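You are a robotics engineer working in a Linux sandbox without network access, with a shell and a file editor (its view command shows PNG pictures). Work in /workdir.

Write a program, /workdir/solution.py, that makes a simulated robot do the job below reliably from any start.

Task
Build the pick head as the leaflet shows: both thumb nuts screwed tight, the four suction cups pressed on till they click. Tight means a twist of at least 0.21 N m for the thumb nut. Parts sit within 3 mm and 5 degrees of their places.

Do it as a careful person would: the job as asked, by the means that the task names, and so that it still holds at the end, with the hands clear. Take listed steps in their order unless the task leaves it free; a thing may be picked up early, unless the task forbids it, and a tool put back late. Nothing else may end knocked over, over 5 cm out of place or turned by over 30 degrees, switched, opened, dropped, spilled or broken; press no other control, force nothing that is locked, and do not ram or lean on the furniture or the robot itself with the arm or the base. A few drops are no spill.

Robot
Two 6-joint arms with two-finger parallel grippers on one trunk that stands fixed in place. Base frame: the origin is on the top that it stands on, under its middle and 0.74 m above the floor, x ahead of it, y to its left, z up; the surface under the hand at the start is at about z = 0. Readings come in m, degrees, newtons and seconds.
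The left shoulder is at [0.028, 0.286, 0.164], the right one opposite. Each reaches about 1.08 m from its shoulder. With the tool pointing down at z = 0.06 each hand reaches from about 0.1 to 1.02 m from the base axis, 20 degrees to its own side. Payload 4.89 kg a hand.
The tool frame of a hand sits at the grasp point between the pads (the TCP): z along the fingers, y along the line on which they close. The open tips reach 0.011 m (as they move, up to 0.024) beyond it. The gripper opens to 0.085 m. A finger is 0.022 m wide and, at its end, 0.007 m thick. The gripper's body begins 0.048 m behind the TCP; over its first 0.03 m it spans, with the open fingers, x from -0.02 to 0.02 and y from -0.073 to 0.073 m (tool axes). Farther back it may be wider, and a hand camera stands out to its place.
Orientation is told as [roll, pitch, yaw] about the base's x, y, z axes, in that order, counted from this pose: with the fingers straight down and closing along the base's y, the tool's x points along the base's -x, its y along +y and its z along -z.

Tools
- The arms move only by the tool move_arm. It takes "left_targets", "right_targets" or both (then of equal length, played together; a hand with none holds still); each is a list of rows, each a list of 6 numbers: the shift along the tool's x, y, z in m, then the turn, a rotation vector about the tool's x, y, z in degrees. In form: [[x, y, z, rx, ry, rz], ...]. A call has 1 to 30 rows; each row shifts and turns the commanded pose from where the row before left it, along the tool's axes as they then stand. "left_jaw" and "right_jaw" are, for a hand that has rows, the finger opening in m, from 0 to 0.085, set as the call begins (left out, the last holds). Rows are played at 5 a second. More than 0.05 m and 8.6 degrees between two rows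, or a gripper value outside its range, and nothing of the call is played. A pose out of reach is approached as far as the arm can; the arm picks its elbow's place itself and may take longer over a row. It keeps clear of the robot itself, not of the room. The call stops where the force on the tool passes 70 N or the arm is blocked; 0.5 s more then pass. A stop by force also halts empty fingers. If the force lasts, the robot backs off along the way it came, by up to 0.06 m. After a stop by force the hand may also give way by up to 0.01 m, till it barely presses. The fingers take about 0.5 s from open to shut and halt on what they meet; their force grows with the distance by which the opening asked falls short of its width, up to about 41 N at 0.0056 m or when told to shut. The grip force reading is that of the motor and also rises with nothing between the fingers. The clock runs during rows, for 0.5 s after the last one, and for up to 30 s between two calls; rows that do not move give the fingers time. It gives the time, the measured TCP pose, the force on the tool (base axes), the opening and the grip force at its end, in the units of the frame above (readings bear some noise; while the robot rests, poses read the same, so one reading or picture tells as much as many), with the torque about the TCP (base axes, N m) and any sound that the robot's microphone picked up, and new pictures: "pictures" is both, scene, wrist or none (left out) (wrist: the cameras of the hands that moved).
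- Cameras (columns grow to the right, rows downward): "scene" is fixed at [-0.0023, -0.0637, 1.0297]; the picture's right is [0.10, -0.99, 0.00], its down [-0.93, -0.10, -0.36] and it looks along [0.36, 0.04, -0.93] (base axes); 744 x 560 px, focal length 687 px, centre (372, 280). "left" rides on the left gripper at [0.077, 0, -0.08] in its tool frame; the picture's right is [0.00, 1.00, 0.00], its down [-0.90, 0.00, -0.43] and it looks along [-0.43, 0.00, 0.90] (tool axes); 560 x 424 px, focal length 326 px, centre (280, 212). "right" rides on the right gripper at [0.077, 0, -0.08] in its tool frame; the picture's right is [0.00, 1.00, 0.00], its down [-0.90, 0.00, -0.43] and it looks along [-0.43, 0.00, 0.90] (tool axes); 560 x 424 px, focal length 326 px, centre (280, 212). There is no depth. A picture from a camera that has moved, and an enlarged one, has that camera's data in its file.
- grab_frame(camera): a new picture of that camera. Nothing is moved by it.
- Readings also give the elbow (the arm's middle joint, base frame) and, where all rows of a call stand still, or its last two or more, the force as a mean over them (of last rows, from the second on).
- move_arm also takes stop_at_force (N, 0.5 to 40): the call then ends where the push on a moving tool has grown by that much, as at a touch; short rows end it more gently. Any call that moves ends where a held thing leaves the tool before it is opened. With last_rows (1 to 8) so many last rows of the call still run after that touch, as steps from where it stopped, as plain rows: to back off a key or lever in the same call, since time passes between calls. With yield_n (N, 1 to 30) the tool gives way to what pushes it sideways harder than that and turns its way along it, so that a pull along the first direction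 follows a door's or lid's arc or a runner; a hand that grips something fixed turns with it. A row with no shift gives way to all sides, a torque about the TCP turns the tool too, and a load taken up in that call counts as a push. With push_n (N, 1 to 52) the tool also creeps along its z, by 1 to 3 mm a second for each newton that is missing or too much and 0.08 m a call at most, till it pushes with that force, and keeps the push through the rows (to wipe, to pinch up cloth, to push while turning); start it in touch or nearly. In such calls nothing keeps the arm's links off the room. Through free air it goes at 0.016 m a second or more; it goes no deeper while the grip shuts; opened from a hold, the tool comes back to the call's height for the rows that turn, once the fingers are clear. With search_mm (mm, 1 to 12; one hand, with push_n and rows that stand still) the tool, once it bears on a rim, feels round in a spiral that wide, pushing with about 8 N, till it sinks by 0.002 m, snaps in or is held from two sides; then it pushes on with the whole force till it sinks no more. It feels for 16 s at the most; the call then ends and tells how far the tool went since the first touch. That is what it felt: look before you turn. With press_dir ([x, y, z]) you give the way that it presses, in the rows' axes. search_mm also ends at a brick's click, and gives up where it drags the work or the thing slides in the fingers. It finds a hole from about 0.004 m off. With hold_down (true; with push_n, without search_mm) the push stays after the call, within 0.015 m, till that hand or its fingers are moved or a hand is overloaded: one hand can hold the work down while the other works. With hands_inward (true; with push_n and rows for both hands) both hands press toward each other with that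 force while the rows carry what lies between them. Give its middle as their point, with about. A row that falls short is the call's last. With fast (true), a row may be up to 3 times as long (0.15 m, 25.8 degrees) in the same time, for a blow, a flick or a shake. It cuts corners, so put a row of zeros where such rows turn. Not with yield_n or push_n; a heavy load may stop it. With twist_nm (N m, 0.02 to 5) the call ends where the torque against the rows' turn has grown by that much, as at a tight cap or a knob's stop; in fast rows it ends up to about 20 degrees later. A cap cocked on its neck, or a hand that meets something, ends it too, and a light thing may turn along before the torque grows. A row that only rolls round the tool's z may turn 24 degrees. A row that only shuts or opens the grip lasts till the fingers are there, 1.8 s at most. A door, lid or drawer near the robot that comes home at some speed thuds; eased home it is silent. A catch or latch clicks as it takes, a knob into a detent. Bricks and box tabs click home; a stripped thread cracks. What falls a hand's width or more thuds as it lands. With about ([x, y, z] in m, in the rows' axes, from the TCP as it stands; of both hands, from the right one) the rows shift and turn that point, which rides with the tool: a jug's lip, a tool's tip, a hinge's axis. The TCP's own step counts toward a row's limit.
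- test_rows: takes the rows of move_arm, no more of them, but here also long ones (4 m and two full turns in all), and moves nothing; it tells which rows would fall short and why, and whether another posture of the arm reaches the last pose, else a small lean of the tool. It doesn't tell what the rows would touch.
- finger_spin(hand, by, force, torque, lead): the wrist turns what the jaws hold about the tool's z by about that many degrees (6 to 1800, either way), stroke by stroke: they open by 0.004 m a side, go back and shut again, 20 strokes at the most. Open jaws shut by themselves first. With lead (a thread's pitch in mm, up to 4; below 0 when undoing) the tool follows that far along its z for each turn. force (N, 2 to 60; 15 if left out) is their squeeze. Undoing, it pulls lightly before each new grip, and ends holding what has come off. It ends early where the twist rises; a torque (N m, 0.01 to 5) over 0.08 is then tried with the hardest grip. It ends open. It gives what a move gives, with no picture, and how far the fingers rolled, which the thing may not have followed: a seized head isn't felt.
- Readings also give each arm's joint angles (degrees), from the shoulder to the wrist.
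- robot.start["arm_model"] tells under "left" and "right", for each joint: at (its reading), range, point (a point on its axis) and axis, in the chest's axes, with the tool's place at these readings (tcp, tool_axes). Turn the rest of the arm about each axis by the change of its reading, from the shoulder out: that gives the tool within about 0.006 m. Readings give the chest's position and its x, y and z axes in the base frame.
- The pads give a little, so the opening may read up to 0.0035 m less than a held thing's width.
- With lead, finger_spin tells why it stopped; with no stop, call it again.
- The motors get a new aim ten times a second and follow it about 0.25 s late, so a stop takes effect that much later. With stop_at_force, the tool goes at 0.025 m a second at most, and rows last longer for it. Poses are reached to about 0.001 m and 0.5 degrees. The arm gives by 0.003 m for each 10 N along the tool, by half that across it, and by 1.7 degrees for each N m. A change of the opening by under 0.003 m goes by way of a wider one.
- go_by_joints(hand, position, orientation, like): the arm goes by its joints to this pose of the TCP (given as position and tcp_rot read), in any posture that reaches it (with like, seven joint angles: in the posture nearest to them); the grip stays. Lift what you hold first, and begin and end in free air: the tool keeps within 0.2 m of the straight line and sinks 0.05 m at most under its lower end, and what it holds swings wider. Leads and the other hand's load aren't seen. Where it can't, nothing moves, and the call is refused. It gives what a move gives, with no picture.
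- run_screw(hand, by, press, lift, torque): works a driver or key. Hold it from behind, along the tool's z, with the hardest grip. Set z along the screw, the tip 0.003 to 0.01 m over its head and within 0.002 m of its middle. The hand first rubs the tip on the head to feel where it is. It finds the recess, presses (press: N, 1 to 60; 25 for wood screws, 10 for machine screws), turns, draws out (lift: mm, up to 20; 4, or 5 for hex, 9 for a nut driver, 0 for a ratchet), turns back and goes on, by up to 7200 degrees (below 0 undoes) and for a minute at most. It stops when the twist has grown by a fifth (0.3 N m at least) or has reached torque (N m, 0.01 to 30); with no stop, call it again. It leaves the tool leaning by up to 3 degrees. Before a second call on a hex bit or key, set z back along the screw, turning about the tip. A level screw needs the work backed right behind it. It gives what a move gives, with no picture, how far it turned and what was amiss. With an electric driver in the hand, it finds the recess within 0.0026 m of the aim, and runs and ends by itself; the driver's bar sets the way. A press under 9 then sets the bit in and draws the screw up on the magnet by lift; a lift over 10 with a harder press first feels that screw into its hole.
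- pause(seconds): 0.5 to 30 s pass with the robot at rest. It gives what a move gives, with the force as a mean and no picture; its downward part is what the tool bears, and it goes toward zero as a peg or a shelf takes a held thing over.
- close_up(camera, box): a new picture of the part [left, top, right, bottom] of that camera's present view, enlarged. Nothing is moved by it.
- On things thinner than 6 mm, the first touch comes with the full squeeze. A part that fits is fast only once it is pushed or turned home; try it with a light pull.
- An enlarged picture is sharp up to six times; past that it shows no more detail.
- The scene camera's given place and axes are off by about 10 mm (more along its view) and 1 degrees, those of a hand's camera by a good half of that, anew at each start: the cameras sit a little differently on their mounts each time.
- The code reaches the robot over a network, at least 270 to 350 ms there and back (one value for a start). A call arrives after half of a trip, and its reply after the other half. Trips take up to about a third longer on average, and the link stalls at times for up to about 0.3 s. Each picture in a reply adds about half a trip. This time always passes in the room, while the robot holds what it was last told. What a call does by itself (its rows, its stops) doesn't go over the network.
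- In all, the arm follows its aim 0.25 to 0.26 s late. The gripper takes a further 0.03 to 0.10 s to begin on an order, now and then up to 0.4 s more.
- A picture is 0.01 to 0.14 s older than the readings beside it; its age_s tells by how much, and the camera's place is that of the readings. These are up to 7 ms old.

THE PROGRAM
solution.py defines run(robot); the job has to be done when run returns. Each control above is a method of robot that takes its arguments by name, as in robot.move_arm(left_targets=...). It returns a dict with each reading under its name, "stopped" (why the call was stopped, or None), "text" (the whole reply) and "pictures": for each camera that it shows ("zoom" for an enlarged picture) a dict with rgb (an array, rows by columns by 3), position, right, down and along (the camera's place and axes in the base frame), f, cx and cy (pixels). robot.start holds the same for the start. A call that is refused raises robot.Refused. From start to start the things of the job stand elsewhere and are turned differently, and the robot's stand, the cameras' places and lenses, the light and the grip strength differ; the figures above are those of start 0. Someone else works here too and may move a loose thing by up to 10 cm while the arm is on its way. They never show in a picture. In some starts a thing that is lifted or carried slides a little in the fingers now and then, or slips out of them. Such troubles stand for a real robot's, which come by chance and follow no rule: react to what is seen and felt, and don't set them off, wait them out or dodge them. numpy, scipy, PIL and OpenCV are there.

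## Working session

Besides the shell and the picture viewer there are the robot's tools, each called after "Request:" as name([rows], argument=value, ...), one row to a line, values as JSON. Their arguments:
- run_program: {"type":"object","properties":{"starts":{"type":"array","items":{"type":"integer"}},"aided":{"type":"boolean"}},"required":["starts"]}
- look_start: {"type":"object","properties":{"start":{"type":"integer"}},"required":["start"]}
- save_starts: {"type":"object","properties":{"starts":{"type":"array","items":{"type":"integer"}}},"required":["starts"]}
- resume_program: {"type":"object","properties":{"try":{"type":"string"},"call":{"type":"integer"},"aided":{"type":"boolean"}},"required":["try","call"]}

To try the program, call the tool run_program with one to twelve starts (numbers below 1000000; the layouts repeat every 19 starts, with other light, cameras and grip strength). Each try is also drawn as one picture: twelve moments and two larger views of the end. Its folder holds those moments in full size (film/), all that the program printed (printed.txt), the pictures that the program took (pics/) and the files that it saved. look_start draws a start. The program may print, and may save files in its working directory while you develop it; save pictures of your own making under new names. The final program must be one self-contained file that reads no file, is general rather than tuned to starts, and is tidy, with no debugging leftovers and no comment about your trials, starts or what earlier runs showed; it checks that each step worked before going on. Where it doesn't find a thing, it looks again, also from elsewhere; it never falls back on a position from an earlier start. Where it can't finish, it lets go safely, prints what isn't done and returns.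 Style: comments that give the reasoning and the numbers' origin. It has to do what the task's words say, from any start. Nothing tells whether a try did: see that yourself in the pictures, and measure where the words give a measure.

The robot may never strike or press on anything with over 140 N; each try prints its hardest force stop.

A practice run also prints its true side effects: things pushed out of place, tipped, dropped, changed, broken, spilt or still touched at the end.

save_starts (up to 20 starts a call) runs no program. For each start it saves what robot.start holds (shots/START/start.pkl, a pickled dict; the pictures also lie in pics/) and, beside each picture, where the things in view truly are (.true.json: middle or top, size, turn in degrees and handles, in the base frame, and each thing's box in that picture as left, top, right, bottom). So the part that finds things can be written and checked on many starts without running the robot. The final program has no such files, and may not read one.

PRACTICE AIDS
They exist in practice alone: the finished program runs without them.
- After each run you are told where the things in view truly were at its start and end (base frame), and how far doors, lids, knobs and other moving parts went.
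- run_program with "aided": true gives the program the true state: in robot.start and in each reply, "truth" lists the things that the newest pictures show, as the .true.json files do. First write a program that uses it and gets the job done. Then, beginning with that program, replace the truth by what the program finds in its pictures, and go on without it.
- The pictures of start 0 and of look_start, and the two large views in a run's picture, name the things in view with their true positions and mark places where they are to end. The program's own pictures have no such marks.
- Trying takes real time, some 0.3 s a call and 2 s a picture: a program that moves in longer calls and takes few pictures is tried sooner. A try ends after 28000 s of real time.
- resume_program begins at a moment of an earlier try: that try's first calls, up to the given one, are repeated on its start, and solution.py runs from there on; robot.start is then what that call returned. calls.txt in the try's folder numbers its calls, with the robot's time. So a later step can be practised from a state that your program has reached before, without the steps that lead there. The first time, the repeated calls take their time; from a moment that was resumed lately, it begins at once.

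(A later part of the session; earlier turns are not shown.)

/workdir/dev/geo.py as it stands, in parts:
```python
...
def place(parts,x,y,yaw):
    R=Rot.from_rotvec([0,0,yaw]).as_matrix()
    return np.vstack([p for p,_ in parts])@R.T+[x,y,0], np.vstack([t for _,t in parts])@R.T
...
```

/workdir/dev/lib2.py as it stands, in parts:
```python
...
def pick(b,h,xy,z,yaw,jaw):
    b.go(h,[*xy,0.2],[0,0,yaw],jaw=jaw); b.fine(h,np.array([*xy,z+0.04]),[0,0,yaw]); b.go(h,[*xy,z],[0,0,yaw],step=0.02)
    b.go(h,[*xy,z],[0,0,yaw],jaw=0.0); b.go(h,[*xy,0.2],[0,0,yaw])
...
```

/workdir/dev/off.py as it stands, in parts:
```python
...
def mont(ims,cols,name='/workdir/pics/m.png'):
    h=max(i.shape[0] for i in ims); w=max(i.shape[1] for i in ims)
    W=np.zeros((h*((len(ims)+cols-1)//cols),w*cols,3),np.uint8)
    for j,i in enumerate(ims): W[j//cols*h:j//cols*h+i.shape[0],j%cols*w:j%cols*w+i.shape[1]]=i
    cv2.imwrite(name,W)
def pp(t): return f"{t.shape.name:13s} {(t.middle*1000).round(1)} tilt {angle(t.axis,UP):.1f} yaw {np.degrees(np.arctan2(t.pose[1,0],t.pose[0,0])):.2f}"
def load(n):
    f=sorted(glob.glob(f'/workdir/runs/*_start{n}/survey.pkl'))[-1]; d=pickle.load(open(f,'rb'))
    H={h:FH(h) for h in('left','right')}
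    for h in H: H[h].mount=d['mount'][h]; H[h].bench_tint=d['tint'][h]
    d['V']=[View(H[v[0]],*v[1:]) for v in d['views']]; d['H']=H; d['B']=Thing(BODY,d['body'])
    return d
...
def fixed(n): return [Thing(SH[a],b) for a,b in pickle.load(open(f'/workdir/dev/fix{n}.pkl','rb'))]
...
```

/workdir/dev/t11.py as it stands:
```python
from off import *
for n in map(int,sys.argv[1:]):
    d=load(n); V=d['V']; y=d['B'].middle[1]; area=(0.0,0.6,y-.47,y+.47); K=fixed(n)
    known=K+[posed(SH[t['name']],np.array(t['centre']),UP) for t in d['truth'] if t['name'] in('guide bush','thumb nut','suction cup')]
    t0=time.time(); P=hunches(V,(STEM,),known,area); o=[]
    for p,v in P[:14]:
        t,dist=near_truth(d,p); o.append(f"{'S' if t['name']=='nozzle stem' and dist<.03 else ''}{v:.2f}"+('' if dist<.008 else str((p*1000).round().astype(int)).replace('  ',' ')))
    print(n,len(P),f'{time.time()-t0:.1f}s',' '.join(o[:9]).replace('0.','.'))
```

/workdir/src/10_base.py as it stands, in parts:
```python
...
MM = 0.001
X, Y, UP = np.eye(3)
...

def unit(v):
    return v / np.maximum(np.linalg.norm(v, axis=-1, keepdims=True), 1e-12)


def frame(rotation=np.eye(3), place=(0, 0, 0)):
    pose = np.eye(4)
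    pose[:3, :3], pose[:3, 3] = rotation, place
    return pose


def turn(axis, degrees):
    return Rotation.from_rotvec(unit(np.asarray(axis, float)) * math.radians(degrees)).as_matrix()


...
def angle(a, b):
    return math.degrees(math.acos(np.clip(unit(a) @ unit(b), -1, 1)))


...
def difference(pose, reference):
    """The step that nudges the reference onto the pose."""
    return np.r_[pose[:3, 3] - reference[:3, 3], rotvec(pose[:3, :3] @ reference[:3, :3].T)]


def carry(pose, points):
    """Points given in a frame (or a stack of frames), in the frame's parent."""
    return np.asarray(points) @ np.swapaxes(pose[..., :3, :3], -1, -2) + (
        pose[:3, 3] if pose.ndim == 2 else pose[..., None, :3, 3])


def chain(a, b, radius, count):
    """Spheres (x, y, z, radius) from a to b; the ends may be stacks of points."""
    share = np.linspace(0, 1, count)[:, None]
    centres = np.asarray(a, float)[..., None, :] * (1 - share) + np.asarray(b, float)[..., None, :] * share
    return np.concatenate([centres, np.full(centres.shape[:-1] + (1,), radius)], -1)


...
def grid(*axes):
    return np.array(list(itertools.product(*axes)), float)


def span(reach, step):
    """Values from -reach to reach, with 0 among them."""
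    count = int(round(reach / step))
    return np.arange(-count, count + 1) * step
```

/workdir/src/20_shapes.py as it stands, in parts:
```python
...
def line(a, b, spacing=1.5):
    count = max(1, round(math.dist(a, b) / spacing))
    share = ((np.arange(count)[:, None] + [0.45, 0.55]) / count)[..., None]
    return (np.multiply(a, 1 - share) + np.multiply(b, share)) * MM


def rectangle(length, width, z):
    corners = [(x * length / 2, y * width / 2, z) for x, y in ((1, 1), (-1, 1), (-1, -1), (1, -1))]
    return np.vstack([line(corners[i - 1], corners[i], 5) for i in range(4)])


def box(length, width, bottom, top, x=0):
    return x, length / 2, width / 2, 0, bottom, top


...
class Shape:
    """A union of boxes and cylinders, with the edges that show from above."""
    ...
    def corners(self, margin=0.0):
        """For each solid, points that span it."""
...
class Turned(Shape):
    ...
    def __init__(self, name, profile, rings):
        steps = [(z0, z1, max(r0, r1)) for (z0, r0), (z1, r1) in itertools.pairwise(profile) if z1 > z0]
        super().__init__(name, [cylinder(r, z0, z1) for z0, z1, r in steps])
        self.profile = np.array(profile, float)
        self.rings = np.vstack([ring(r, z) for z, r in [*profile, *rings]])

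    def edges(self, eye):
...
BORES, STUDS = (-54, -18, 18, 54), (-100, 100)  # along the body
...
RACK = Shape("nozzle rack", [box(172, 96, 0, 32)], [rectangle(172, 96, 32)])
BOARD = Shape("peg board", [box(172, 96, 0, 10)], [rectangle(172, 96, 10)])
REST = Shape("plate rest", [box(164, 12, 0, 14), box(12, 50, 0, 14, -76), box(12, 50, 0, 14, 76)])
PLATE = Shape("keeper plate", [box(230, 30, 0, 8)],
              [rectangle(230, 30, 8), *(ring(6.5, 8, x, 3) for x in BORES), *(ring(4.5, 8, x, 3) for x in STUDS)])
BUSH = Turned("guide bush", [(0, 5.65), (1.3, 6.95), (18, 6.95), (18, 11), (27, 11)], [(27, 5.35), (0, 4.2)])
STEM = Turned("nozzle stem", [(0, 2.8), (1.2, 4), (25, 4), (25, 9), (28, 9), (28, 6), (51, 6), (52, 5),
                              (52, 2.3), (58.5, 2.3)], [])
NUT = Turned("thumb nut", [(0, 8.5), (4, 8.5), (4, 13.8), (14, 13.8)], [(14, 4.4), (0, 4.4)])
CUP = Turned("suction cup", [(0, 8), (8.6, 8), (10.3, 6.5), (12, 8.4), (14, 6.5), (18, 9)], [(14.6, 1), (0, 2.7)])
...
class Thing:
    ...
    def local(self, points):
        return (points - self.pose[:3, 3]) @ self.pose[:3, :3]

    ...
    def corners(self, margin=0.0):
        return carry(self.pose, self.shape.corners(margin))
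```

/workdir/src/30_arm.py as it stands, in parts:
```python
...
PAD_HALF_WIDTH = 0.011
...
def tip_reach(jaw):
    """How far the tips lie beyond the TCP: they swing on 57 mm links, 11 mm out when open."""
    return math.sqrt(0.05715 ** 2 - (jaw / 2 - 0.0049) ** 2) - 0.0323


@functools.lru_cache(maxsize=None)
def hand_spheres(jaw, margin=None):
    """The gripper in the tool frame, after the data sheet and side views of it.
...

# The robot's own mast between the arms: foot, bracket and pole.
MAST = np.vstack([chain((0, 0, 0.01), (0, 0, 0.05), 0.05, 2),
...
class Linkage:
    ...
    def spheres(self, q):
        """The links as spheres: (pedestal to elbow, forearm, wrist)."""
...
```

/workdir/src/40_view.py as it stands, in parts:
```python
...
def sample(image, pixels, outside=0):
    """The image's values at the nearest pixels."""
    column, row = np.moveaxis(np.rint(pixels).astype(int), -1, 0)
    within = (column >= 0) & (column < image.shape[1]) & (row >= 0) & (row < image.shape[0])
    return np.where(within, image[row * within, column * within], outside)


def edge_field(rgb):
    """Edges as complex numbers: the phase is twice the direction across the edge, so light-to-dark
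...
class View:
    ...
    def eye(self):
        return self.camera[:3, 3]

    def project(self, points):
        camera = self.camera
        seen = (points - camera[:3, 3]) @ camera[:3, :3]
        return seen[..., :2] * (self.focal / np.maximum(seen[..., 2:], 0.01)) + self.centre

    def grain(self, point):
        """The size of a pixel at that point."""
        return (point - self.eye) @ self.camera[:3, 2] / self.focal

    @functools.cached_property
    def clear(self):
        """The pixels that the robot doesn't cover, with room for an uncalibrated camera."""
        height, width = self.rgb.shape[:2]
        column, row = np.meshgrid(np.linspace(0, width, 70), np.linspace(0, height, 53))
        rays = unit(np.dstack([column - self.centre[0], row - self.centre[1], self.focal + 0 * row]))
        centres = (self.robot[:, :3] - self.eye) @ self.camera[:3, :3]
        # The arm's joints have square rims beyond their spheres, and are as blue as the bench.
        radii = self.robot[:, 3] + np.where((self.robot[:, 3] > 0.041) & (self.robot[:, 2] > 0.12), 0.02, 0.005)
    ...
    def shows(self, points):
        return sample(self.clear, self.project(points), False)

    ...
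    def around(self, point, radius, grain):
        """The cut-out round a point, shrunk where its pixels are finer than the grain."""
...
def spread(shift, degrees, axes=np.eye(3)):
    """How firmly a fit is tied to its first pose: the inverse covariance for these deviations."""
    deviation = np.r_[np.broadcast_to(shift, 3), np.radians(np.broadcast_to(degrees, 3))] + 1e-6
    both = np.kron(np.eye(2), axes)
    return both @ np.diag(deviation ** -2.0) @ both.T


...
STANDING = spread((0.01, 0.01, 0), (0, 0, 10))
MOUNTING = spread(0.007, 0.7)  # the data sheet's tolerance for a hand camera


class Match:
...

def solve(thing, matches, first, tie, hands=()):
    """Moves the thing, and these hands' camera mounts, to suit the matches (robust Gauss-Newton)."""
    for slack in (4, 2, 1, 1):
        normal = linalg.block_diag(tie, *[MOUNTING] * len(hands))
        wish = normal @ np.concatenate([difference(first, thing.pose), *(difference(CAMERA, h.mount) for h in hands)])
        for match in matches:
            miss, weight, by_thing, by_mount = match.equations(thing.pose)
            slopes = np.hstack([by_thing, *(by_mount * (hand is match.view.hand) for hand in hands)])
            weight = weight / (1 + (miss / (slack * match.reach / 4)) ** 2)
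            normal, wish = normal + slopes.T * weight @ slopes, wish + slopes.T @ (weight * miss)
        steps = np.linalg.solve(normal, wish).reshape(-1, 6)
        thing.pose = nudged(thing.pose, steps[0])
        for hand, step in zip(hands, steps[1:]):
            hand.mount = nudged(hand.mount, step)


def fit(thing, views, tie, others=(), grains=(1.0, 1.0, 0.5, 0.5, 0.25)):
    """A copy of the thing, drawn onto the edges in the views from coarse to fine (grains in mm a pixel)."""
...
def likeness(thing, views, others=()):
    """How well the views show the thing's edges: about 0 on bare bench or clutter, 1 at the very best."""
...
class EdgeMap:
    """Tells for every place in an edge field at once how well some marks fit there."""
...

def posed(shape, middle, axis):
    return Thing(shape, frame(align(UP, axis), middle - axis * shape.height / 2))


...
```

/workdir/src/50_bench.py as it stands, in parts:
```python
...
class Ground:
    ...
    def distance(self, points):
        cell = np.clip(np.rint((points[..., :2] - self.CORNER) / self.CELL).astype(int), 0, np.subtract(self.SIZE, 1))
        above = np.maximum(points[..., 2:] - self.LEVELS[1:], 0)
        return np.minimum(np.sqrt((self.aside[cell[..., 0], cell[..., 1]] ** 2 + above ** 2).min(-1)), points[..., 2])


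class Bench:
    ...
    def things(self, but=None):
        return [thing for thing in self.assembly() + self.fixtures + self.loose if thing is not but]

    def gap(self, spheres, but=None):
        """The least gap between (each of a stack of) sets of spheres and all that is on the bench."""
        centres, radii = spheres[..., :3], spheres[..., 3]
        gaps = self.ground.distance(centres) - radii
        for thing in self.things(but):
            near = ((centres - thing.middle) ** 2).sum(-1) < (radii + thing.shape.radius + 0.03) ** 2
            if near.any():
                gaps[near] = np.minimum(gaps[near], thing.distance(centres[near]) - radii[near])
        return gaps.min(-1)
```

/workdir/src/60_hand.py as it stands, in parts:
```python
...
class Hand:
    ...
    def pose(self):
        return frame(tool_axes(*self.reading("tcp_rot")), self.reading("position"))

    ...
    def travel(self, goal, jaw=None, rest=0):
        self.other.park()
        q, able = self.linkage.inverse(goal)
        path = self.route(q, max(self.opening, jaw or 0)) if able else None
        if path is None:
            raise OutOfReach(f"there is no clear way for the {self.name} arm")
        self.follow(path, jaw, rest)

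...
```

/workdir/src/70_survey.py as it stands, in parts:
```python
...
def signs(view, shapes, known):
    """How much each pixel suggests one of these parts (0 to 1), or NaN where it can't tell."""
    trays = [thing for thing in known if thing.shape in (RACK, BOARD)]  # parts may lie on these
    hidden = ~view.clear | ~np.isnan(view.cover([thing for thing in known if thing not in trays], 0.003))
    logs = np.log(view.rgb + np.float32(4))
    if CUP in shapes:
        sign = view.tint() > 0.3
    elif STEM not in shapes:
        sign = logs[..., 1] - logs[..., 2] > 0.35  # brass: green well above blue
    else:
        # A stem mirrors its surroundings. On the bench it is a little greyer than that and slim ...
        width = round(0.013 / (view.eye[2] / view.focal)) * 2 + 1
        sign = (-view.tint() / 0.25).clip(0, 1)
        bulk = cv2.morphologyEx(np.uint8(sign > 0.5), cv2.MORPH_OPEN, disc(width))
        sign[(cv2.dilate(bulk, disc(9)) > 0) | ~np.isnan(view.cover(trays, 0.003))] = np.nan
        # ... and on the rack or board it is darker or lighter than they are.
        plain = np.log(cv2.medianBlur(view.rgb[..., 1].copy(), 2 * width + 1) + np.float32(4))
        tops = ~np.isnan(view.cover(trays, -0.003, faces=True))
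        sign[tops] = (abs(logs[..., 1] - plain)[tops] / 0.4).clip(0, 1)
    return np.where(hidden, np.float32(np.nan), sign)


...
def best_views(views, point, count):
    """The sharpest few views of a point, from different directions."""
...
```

```bash
cd /workdir
cd dev && cat > t12.py <<'E'
from off import *
# rectify rack and board tops to see holes / pegs
ims=[]
for n in (0,3):
    d=load(n); V=d['V']; K=fixed(n)
    for t in K[1:3]:
        x,y=np.meshgrid(np.arange(-95,95,.3),np.arange(-55,55,.3))
        P=carry(t.pose,np.dstack([x*MM,y*MM,0*x+t.shape.height]))
        v=min((v for v in V if v.shows(t.corners()[0]).all()),key=lambda v:math.dist(v.eye,t.middle+UP*.15))
        im=cv2.remap(v.rgb,v.project(P).astype(np.float32),None,cv2.INTER_CUBIC)[...,::-1].copy()
        for k in range(-80,81,20): cv2.line(im,(int((k+95)/.3),0),(int((k+95)/.3),10),(0,0,255)); cv2.putText(im,str(k),(int((k+95)/.3)-10,22),0,.4,(0,0,255))
        for k in range(-40,41,20): cv2.line(im,(0,int((k+55)/.3)),(10,int((k+55)/.3)),(0,0,255)); cv2.putText(im,str(k),(12,int((k+55)/.3)+4),0,.4,(0,0,255))
        ims.append(im); print(pp(t),t.local(v.eye))
mont(ims,2)
E
OMP_NUM_THREADS=1 python3 t12.py; sed -i 's/sign\[tops\] = (abs(logs\[..., 1\] - plain)\[tops\] \/ 0.4).clip(0, 1)/sign[tops] = (abs(logs[..., 1] - plain)[tops] \/ 0.7).clip(0, 0.6)/' ../src/70_survey.py; sed -i 's/P\[:14\]/P[:30]/; s/o\[:9\]/[f"{i}:"+x for i,x in enumerate(o) if x[0]=="S"]/' t11.py; OMP_NUM_THREADS=1 python3 t11.py 0 1 2 3 4 7 10 11 16 17 18
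```

```text
nozzle rack   [295.  149.9  16. ] tilt 0.0 yaw 89.95 [-0.1949 -0.1592  0.4073]
peg board     [ 294.7 -339.7    5. ] tilt 0.0 yaw 90.19 [ 0.1963 -0.1581  0.4225]
nozzle rack   [289.4 246.7  16. ] tilt 0.0 yaw 86.43 [-0.1409 -0.1487  0.4053]
peg board     [ 294.9 -239.7    5. ] tilt 0.0 yaw 90.09 [ 0.1565 -0.1332  0.4167]
0 46 2.4s 0:S.74 1:S.66 2:S.66 3:S.55 28:S.24[102 14 64]
1 27 2.2s 0:S.72 1:S.71 2:S.70 3:S.63
2 34 2.3s 0:S.66 1:S.64 2:S.64 3:S.62
3 22 2.2s 0:S.74 1:S.73 2:S.69 8:S.43
4 25 1.9s 0:S.86 1:S.77 2:S.74 3:S.66 16:S.31[342 378 52]
7 28 2.6s 0:S.67 2:S.64 3:S.60 4:S.56 18:S.25[357 235 64]
10 23 1.8s 0:S.85[360 120  8] 1:S.69 2:S.66 3:S.60 14:S.25[468 168 64]
11 23 1.8s 0:S.79 1:S.72 2:S.67 6:S.46 9:S.38[264 207 18] 11:S.32[270 234 40]
16 22 2.1s 0:S.76 1:S.75 2:S.70[162 372 18] 3:S.60
17 25 2.0s 0:S.75 1:S.69 2:S.64 3:S.56 14:S.29[246 420  8]
18 26 2.3s 0:S.81 1:S.73 2:S.67 3:S.61 14:S.35[318 364 52]
```

View /workdir/pics/m.png

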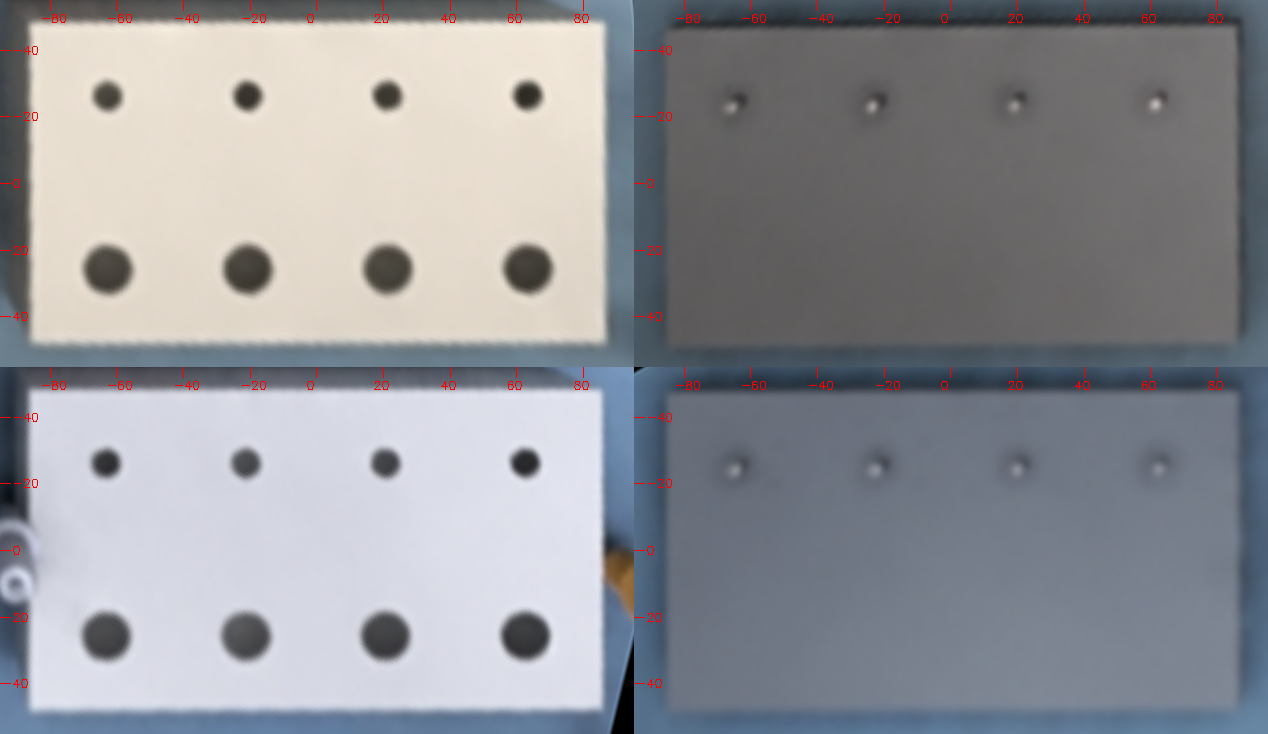

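```bash
cd /workdir/dev && cat > t13.py <<'E'
from off import *
ims=[]
for n,p in ((3,(284,155,36)),(11,(284,216,36)),(18,(341,361,10))):
    d=load(n); V=d['V']; p=np.array(p)*MM; K=fixed(n); print(n,K[1].local(p))
    for v in best_views(V,p,5):
        c=v.around(p,0.055,0.1*MM); im=c.rgb[...,::-1]; ims.append(cv2.resize(im,(250,250),interpolation=cv2.INTER_CUBIC))
    while len(ims)%5: ims.append(np.zeros((250,250,3),np.uint8))
mont(ims,5)
E
OMP_NUM_THREADS=1 python3 t13.py
```

```text
3 [-0.0918 -0.0004  0.036 ]
11 [-0.0211  0.0296  0.036 ]
18 [ 0.1159 -0.0409  0.01  ]
```

View /workdir/pics/m.png

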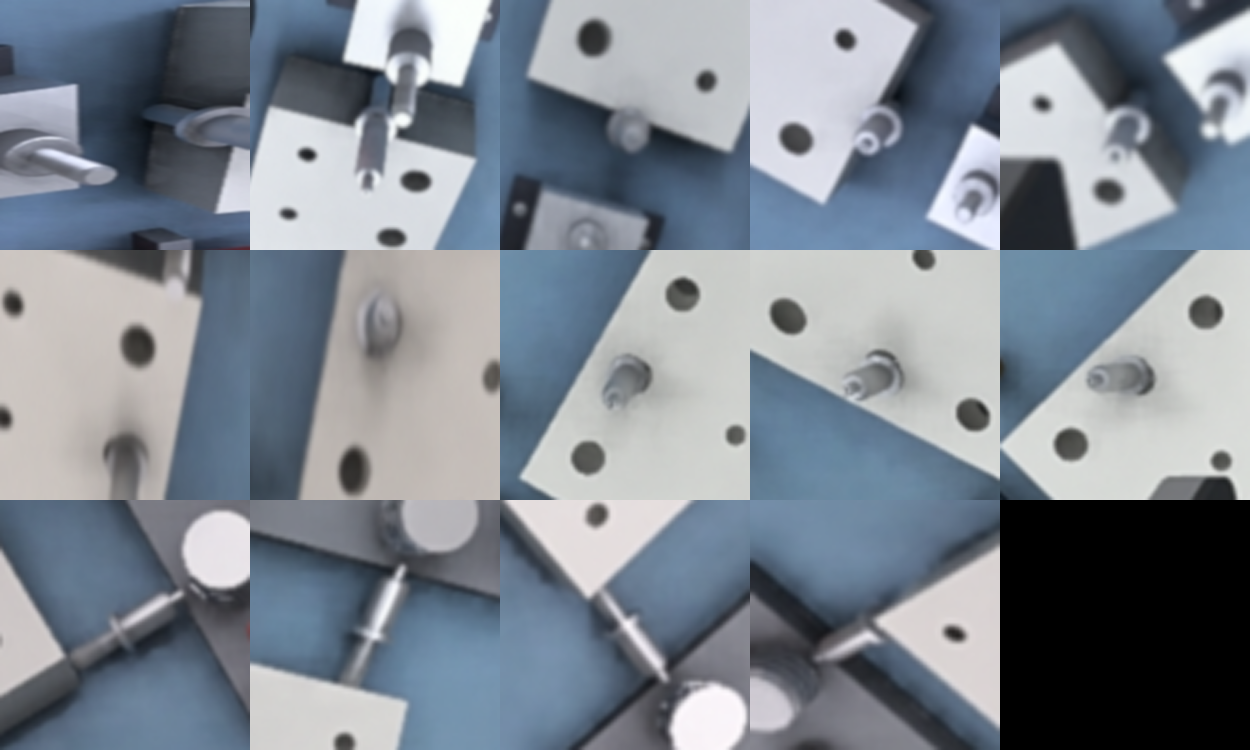

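```bash
cd /workdir && python3 - <<'E'
import re
def sub(f,a,b,cnt=1):
    s=open(f).read(); assert s.count(a)>=1,(f,a); open(f,'w').write(s.replace(a,b) if cnt==0 else s.replace(a,b,cnt))

# ---- shapes: pegs, steps
sub('src/20_shapes.py','''BOARD = Shape("peg board", [box(172, 96, 0, 10)], [rectangle(172, 96, 10)])''',
'''BOARD = Shape("peg board", [box(172, 96, 0, 10)], [rectangle(172, 96, 10)])''')
s=open('src/20_shapes.py').read()
s+='''

@dataclass(frozen=True)
class Step:
    """One picture of the leaflet. Its heights are those of the part's bottom above the bench."""
    shape: Shape
    places: tuple  # along the body, in mm
    entry: float  # where the part first meets what it goes into or onto
    home: float  # where it comes to rest
    short: float  # it is let go this much higher, which spares the fingertips, and slides the rest
    band: tuple  # the stretch of the part's own height that is gripped
    width: float  # the part's width there


STEPS = (Step(BUSH, BORES, entry=0.036, home=0.018, short=0.008, band=(0.018, 0.027), width=0.022),
         Step(STEM, BORES, entry=0.045, home=0.020, short=0.004, band=(0.028, 0.052), width=0.012),
         Step(PLATE, (0,), entry=0.0785, home=0.049, short=0.0, band=(0.0, 0.008), width=0.030),
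         Step(NUT, STUDS, entry=0.071, home=0.064, short=0.0, band=(0.004, 0.014), width=0.0276),
         Step(CUP, BORES, entry=0.0785, home=0.072, short=0.0, band=(0.0, 0.018), width=0.018))
STEP_OF = {step.shape: step for step in STEPS}
'''
open('src/20_shapes.py','w').write(s)

# ---- arm: split coarse and fine finger models
s=open('src/30_arm.py').read()
a=s.index('@functools.lru_cache(maxsize=None)\ndef hand_spheres'); b=s.index("# The robot's own mast")
s=s[:a]+'''def palm_spheres(jaw):
    """The gripper without its fingers' ends, in the tool frame; after the data sheet and side views of it."""
    tip, half = tip_reach(jaw), jaw / 2
    parts = [chain((0, 0, -0.065), (0, 0, -0.085), 0.024, 2),
             chain((0, 0, -0.115), (0, 0, -0.145), 0.040, 2),
             chain((0.05, 0, -0.120), (0.083, 0, -0.105), 0.024, 2),  # camera on its stalk
             chain((-0.042, 0, -0.100), (-0.042, 0, -0.115), 0.021, 2)]  # connector box
    for side in (-1, 1):
        knuckle = (0, side * (0.047 + jaw / 10), -0.072)
        parts += [chain((0, side * (half + 0.010), tip - 0.050), knuckle, 0.015, 5),
                  chain((0, side * (half + 0.004), tip - 0.058), (0, side * 0.015, -0.066), 0.020, 3),
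                  chain(knuckle, (0, side * 0.025, -0.088), 0.018, 3)]
    return np.vstack(parts)


@functools.cache
def hand_spheres(jaw):
    """The whole gripper, coarsely, for free travel."""
    tip, middle = tip_reach(jaw), jaw / 2 + 0.006
    return np.vstack([palm_spheres(jaw),
                      *(chain((0, y, tip - 0.008), (0, y, tip - 0.04), 0.013, 4) for y in (-middle, middle))])


def jaw_for(width, margin):
    """The opening with which to come down over a part that may be off by the margin."""
    return width + 2 * (margin + 0.002)


@functools.cache
def grip_spheres(width, margin):
    """The room that the gripper needs to shut on a part, widened by a margin; the fingers as exact points."""
    tip, wide, outer = tip_reach(width), PAD_HALF_WIDTH + margin, jaw_for(width, margin) / 2 + margin
    pads = grid(np.linspace(-wide, wide, 7), np.outer([-1, 1], [width / 2 + 0.002, outer + 0.007]).flat,
                tip - np.array([0, 4, 9, 15, 22, 30, 38]) * MM)
    backs = grid(np.linspace(-wide + 0.002, wide - 0.002, 5), [-outer - 0.0135, outer + 0.0135],
                 tip - np.array([7, 12, 18, 26, 34, 42]) * MM)
    points = np.vstack([pads, backs])
    return np.vstack([palm_spheres(jaw_for(width, margin)) + [0, 0, 0, margin], np.c_[points, np.zeros(len(points))]])


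'''+s[b:]
open('src/30_arm.py','w').write(s)

# ---- view: general search
s=open('src/40_view.py').read()
a=s.index('def posed(')
s=s[:a]+'''def posed(shape, middle, rotation):
    return Thing(shape, frame(rotation, middle - rotation[:, 2] * shape.height / 2))


def all_turns(shape):
    """Every way that a turned part may lie, in steps that move its ends by some 5 mm."""
    step = 0.0055 / shape.radius
    return [turn(UP, yaw) @ turn(Y, math.degrees(tilt))
            for tilt in np.linspace(0, math.pi, round(math.pi / step / 2) * 2 + 1)
            for yaw in np.linspace(0, 360, max(1, round(2 * math.pi * math.sin(tilt) / step)), endpoint=False)]


def box_of_places(middle, reach, axes=np.eye(3)):
    return middle + grid(*(span(length, 0.002) for length in reach)) @ axes.T


def search(shape, views, places, turns, tie, others):
    """The best fit of a part with its middle near one of the places and turned about so, with its likeness."""
    middle = places.mean(0)
    scores = np.zeros((len(turns), len(places)), np.float32)
    for view in views:
        cut = view.around(middle, shape.radius + abs(places - middle).max(), 1.1 * MM)
        edges = EdgeMap(edge_field(cut.rgb) * cut.clear, shape.radius / cut.grain(middle))
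        origin, targets = cut.project(middle), cut.project(places)
        for row, rotation in zip(scores, turns):
            thing = posed(shape, middle, rotation)
            marks = cut.project(carry(thing.pose, shape.edges(thing.local(cut.eye))))
            row += sample(edges.scores(marks - origin), targets)
    # Opposite ends look much alike at this grain, so the best few that differ are all fitted finely.
    starts = []
    for i in np.argsort(-scores.max(1)):
        if len(starts) < 3 and all(angle(turns[i][:, 2], start.axis) > 35 for start in starts):
            starts.append(posed(shape, places[scores[i].argmax()], turns[i]))
    return likeliest([fit(start, views, tie, others) for start in starts], views, others)


def likeliest(things, views, others):
    return max(((likeness(thing, views, others), thing) for thing in things), key=first)


def confirm(thing, views, others):
    """Tells whether the views show a resting thing about where it is thought to be; if so, corrects its pose."""
    fitted = fit(thing, views, STANDING, others)
    if likeness(fitted, views, others) < SURE:
        return False
    thing.pose = fitted.pose
    return True
'''
s=s.replace("def solve(thing, matches, first, tie, hands=()):","def solve(thing, matches, start, tie, hands=()):").replace("difference(first, thing.pose)","difference(start, thing.pose)")
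s=s.replace('''MOUNTING = spread(0.007, 0.7)  # the data sheet's tolerance for a hand camera
''','''MOUNTING = spread(0.007, 0.7)  # the data sheet's tolerance for a hand camera
SURE = 0.5  # the likeness from which a shape counts as found
''')
open('src/40_view.py','w').write(s)
sub('src/10_base.py','''def unit(v):''','''def first(pair):
    return pair[0]


def unit(v):''')
sub('src/20_shapes.py','@functools.lru_cache(maxsize=None)','@functools.cache')

# ---- bench
s=open('src/50_bench.py').read()
a=s.index('    def gap(self, spheres, but=None):')
s=s[:a]+'''    def free_seats(self, step):
        """The step's places that are still empty, as poses in the body's frame."""
        taken = [part.pose[0, 3] for part in self.fitted if part.shape is step.shape]
        return [frame(place=(x * MM, 0, step.home)) for x in step.places if x * MM not in taken]

    def record(self, part):
        """Notes a part that was just seen: as fitted if it sits in a free seat, else as loose."""
        for seat in self.free_seats(STEP_OF[part.shape]):
            # A little tighter than the task's 3 mm and 5 degrees.
            if math.dist(self.body.local(part.pose[:3, 3]), seat[:3, 3]) < 0.002 and angle(part.axis, UP) < 4:
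                self.fitted.append(Thing(part.shape, seat))
                return
        self.loose.append(part)

    def missing(self, shapes):
        """Those kinds of which not all parts are accounted for."""
        known = [part.shape for part in self.loose + self.fitted]
        return [shape for shape in shapes if known.count(shape) < len(STEP_OF[shape].places)]

    def floors(self, shape, place):
        """The heights at which an upright part may stand near there: on the bench, or on or sunk in a tray."""
        heights = {0.0}
        for tray in self.fixtures:
            if tray.distance(np.r_[place[:2], tray.middle[2]]) < 0.02:
                heights |= {tray.shape.height, max(tray.shape.height - shape.shoulder, 0)}
        return sorted(heights)

    def gap(self, spheres, but=None):
        """The least gap between (each of a stack of) sets of spheres and all that is on the bench."""
        centres, radii = spheres[..., :3], spheres[..., 3]
        gaps = self.ground.distance(centres) - radii
        low = centres[..., 2] - radii < 0.13  # all known things are under 0.1 m high
        centres, radii, least = centres[low], radii[low], gaps[low]
        for thing in self.things(but):
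            near = ((centres - thing.middle) ** 2).sum(-1) < (radii + thing.shape.radius + 0.03) ** 2
            if near.any():
                least[near] = np.minimum(least[near], thing.distance(centres[near]) - radii[near])
        gaps[low] = least
        return gaps.min(-1)
'''
open('src/50_bench.py','w').write(s)
sub('src/20_shapes.py','''        self.profile = np.array(profile, float)
''','''        self.profile = np.array(profile, float)
        self.shoulder = self.profile[self.profile[:, 1].argmax(), 0] * MM  # where it hangs when sunk in a hole
''')
E
grep -n "shoulder" src/20_shapes.py; sed -n 1,20p runs/006_start0/printed.txt | cut -c1-220; grep -h -i "heard" -r runs/*/printed.txt | sort | uniq -c | cut -c1-260 | head -20
```

```text
73:        self.shoulder = self.profile[self.profile[:, 1].argmax(), 0] * MM  # where it hangs when sunk in a hole
go left [0.35 0.12 0.3 ] err [-0.5 -0.3 -0.6] [-0.   0.1  0.1] F [-0.4, 0.5, -0.3] op 0.0401 0.1 t 3.2 None
go right [ 0.4  -0.25  0.33] err [ 0.1 -1.3 -0.9] [ 0.  -0.2  0. ] F [0.2, -0.4, -0.3] op 0.0853 0.1 t 4.6 None
go right [ 0.35   -0.1909  0.4596] err [-0.9  0.5  0.9] [-0.1  -0.2  -0.15] F [0.4, -0.1, -0.7] op 0.0853 0.0 t 8.8 None
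go left [0.35 0.12 0.3 ] err [-0.6 -0.4 -1. ] [0.1 0.  0.1] F [0.1, -0.3, 0.2] op 0.0401 0.1 t 12.9 None
go left [0.35 0.4  0.33] err [-1.6 -0.8 -1.9] [-0.3 -0.1  0.1] F [0.3, 0.7, 0.3] op 0.0852 0.1 t 15.8 None
go right [ 0.4  -0.25  0.33] err [-0.3  1.3 -0.4] [ 0.   0.1 -0.3] F [0.0, -0.8, -0.5] op 0.0853 0.1 t 19.4 None
go right [ 0.2291 -0.1922  0.3248] err [ 0.7  0.2 -0.2] [-0.18  0.02  0.13] F [0.1, 0.3, 0.6] op 0.0853 0.1 t 24.3 None
go right [ 0.4  -0.25  0.33] err [-1.   0.6  0. ] [ 0.1  0.2 -0.1] F [0.0, 0.5, 0.3] op 0.0853 0.0 t 29.1 None
go right [ 0.2498 -0.3139  0.1908] err [0.9 0.8 0.3] [ 0.05  0.09 -0.1 ] F [-1.0, -0.2, 0.3] op 0.0853 0.1 t 31.5 None
go left [0.2498 0.1761 0.2208] err [-2.8  0.9  0. ] [-0.24 -0.21  0.2 ] F [-0.3, 0.1, 0.4] op 0.0852 0.1 t 34.4 None
go left [0.35 0.4  0.33] err [-1.1  0.6 -1.7] [-0.3  0.1 -0.1] F [0.9, -0.8, 0.3] op 0.0852 0.0 t 36.7 None
go right [ 0.409 -0.023  0.2  ] err [-0.4 -1.   0.7] [-0.03  0.2   0.3 ] F [-0.1, -0.2, -0.2] op 0.0445 0.0 t 40.9 None
go right [ 0.409  -0.023   0.0763] err [-0.4 -1.2  1.4] [0.08 0.11 0.1 ] F [-0.1, 0.4, -0.5] op 0.0445 0.2 t 42.7 None
go right [ 0.409  -0.023   0.0763] err [-0.1  0.2 -0.3] [0.08 0.11 0.1 ] F [-0.1, 0.5, -0.1] op 0.0445 0.1 t 44.1 None
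go right [ 0.409  -0.023   0.0363] err [ 0.8  0.9 -1.4] [0.08 0.11 0.1 ] F [-0.7, -0.5, -0.1] op 0.0445 0.0 t 45.5 None
go right [ 0.409  -0.023   0.0363] err [ 0.9  1.  -1.2] [0.08 0.11 0.1 ] F [-0.2, -0.1, 2.6] op 0.03 41.2 t 47.2 None
go right [ 0.409 -0.023  0.2  ] err [-1.3  1.9 -1. ] [-0.28 -0.15  0.1 ] F [0.1, -0.5, -1.4] op 0.03 41.2 t 48.8 None
go right [ 0.28  -0.095  0.2  ] err [-1.4  1.9 -2.4] [-0.1 -0.   0.1] F [0.2, 0.4, -2.0] op 0.03 40.7 t 50.4 None
go right [ 0.28   -0.095   0.1053] err [ 1.4  1.1 -1.2] [-0.1 -0.   0.2] F [-0.8, 0.5, -1.9] op 0.03 41.2 t 52.2 None
go right [ 0.28   -0.095   0.1053] err [-0.6  1.1 -0.9] [-0.1  0.  -0.4] F [0.5, -0.2, -1.7] op 0.03 41.1 t 53.6 None
      1    TEXT ['heard: snap', "stopped in row 6 (right hand): the force on the tool changed by as much as was asked; the commanded pose now lies on the row's line, as far along as the tool got"]
```

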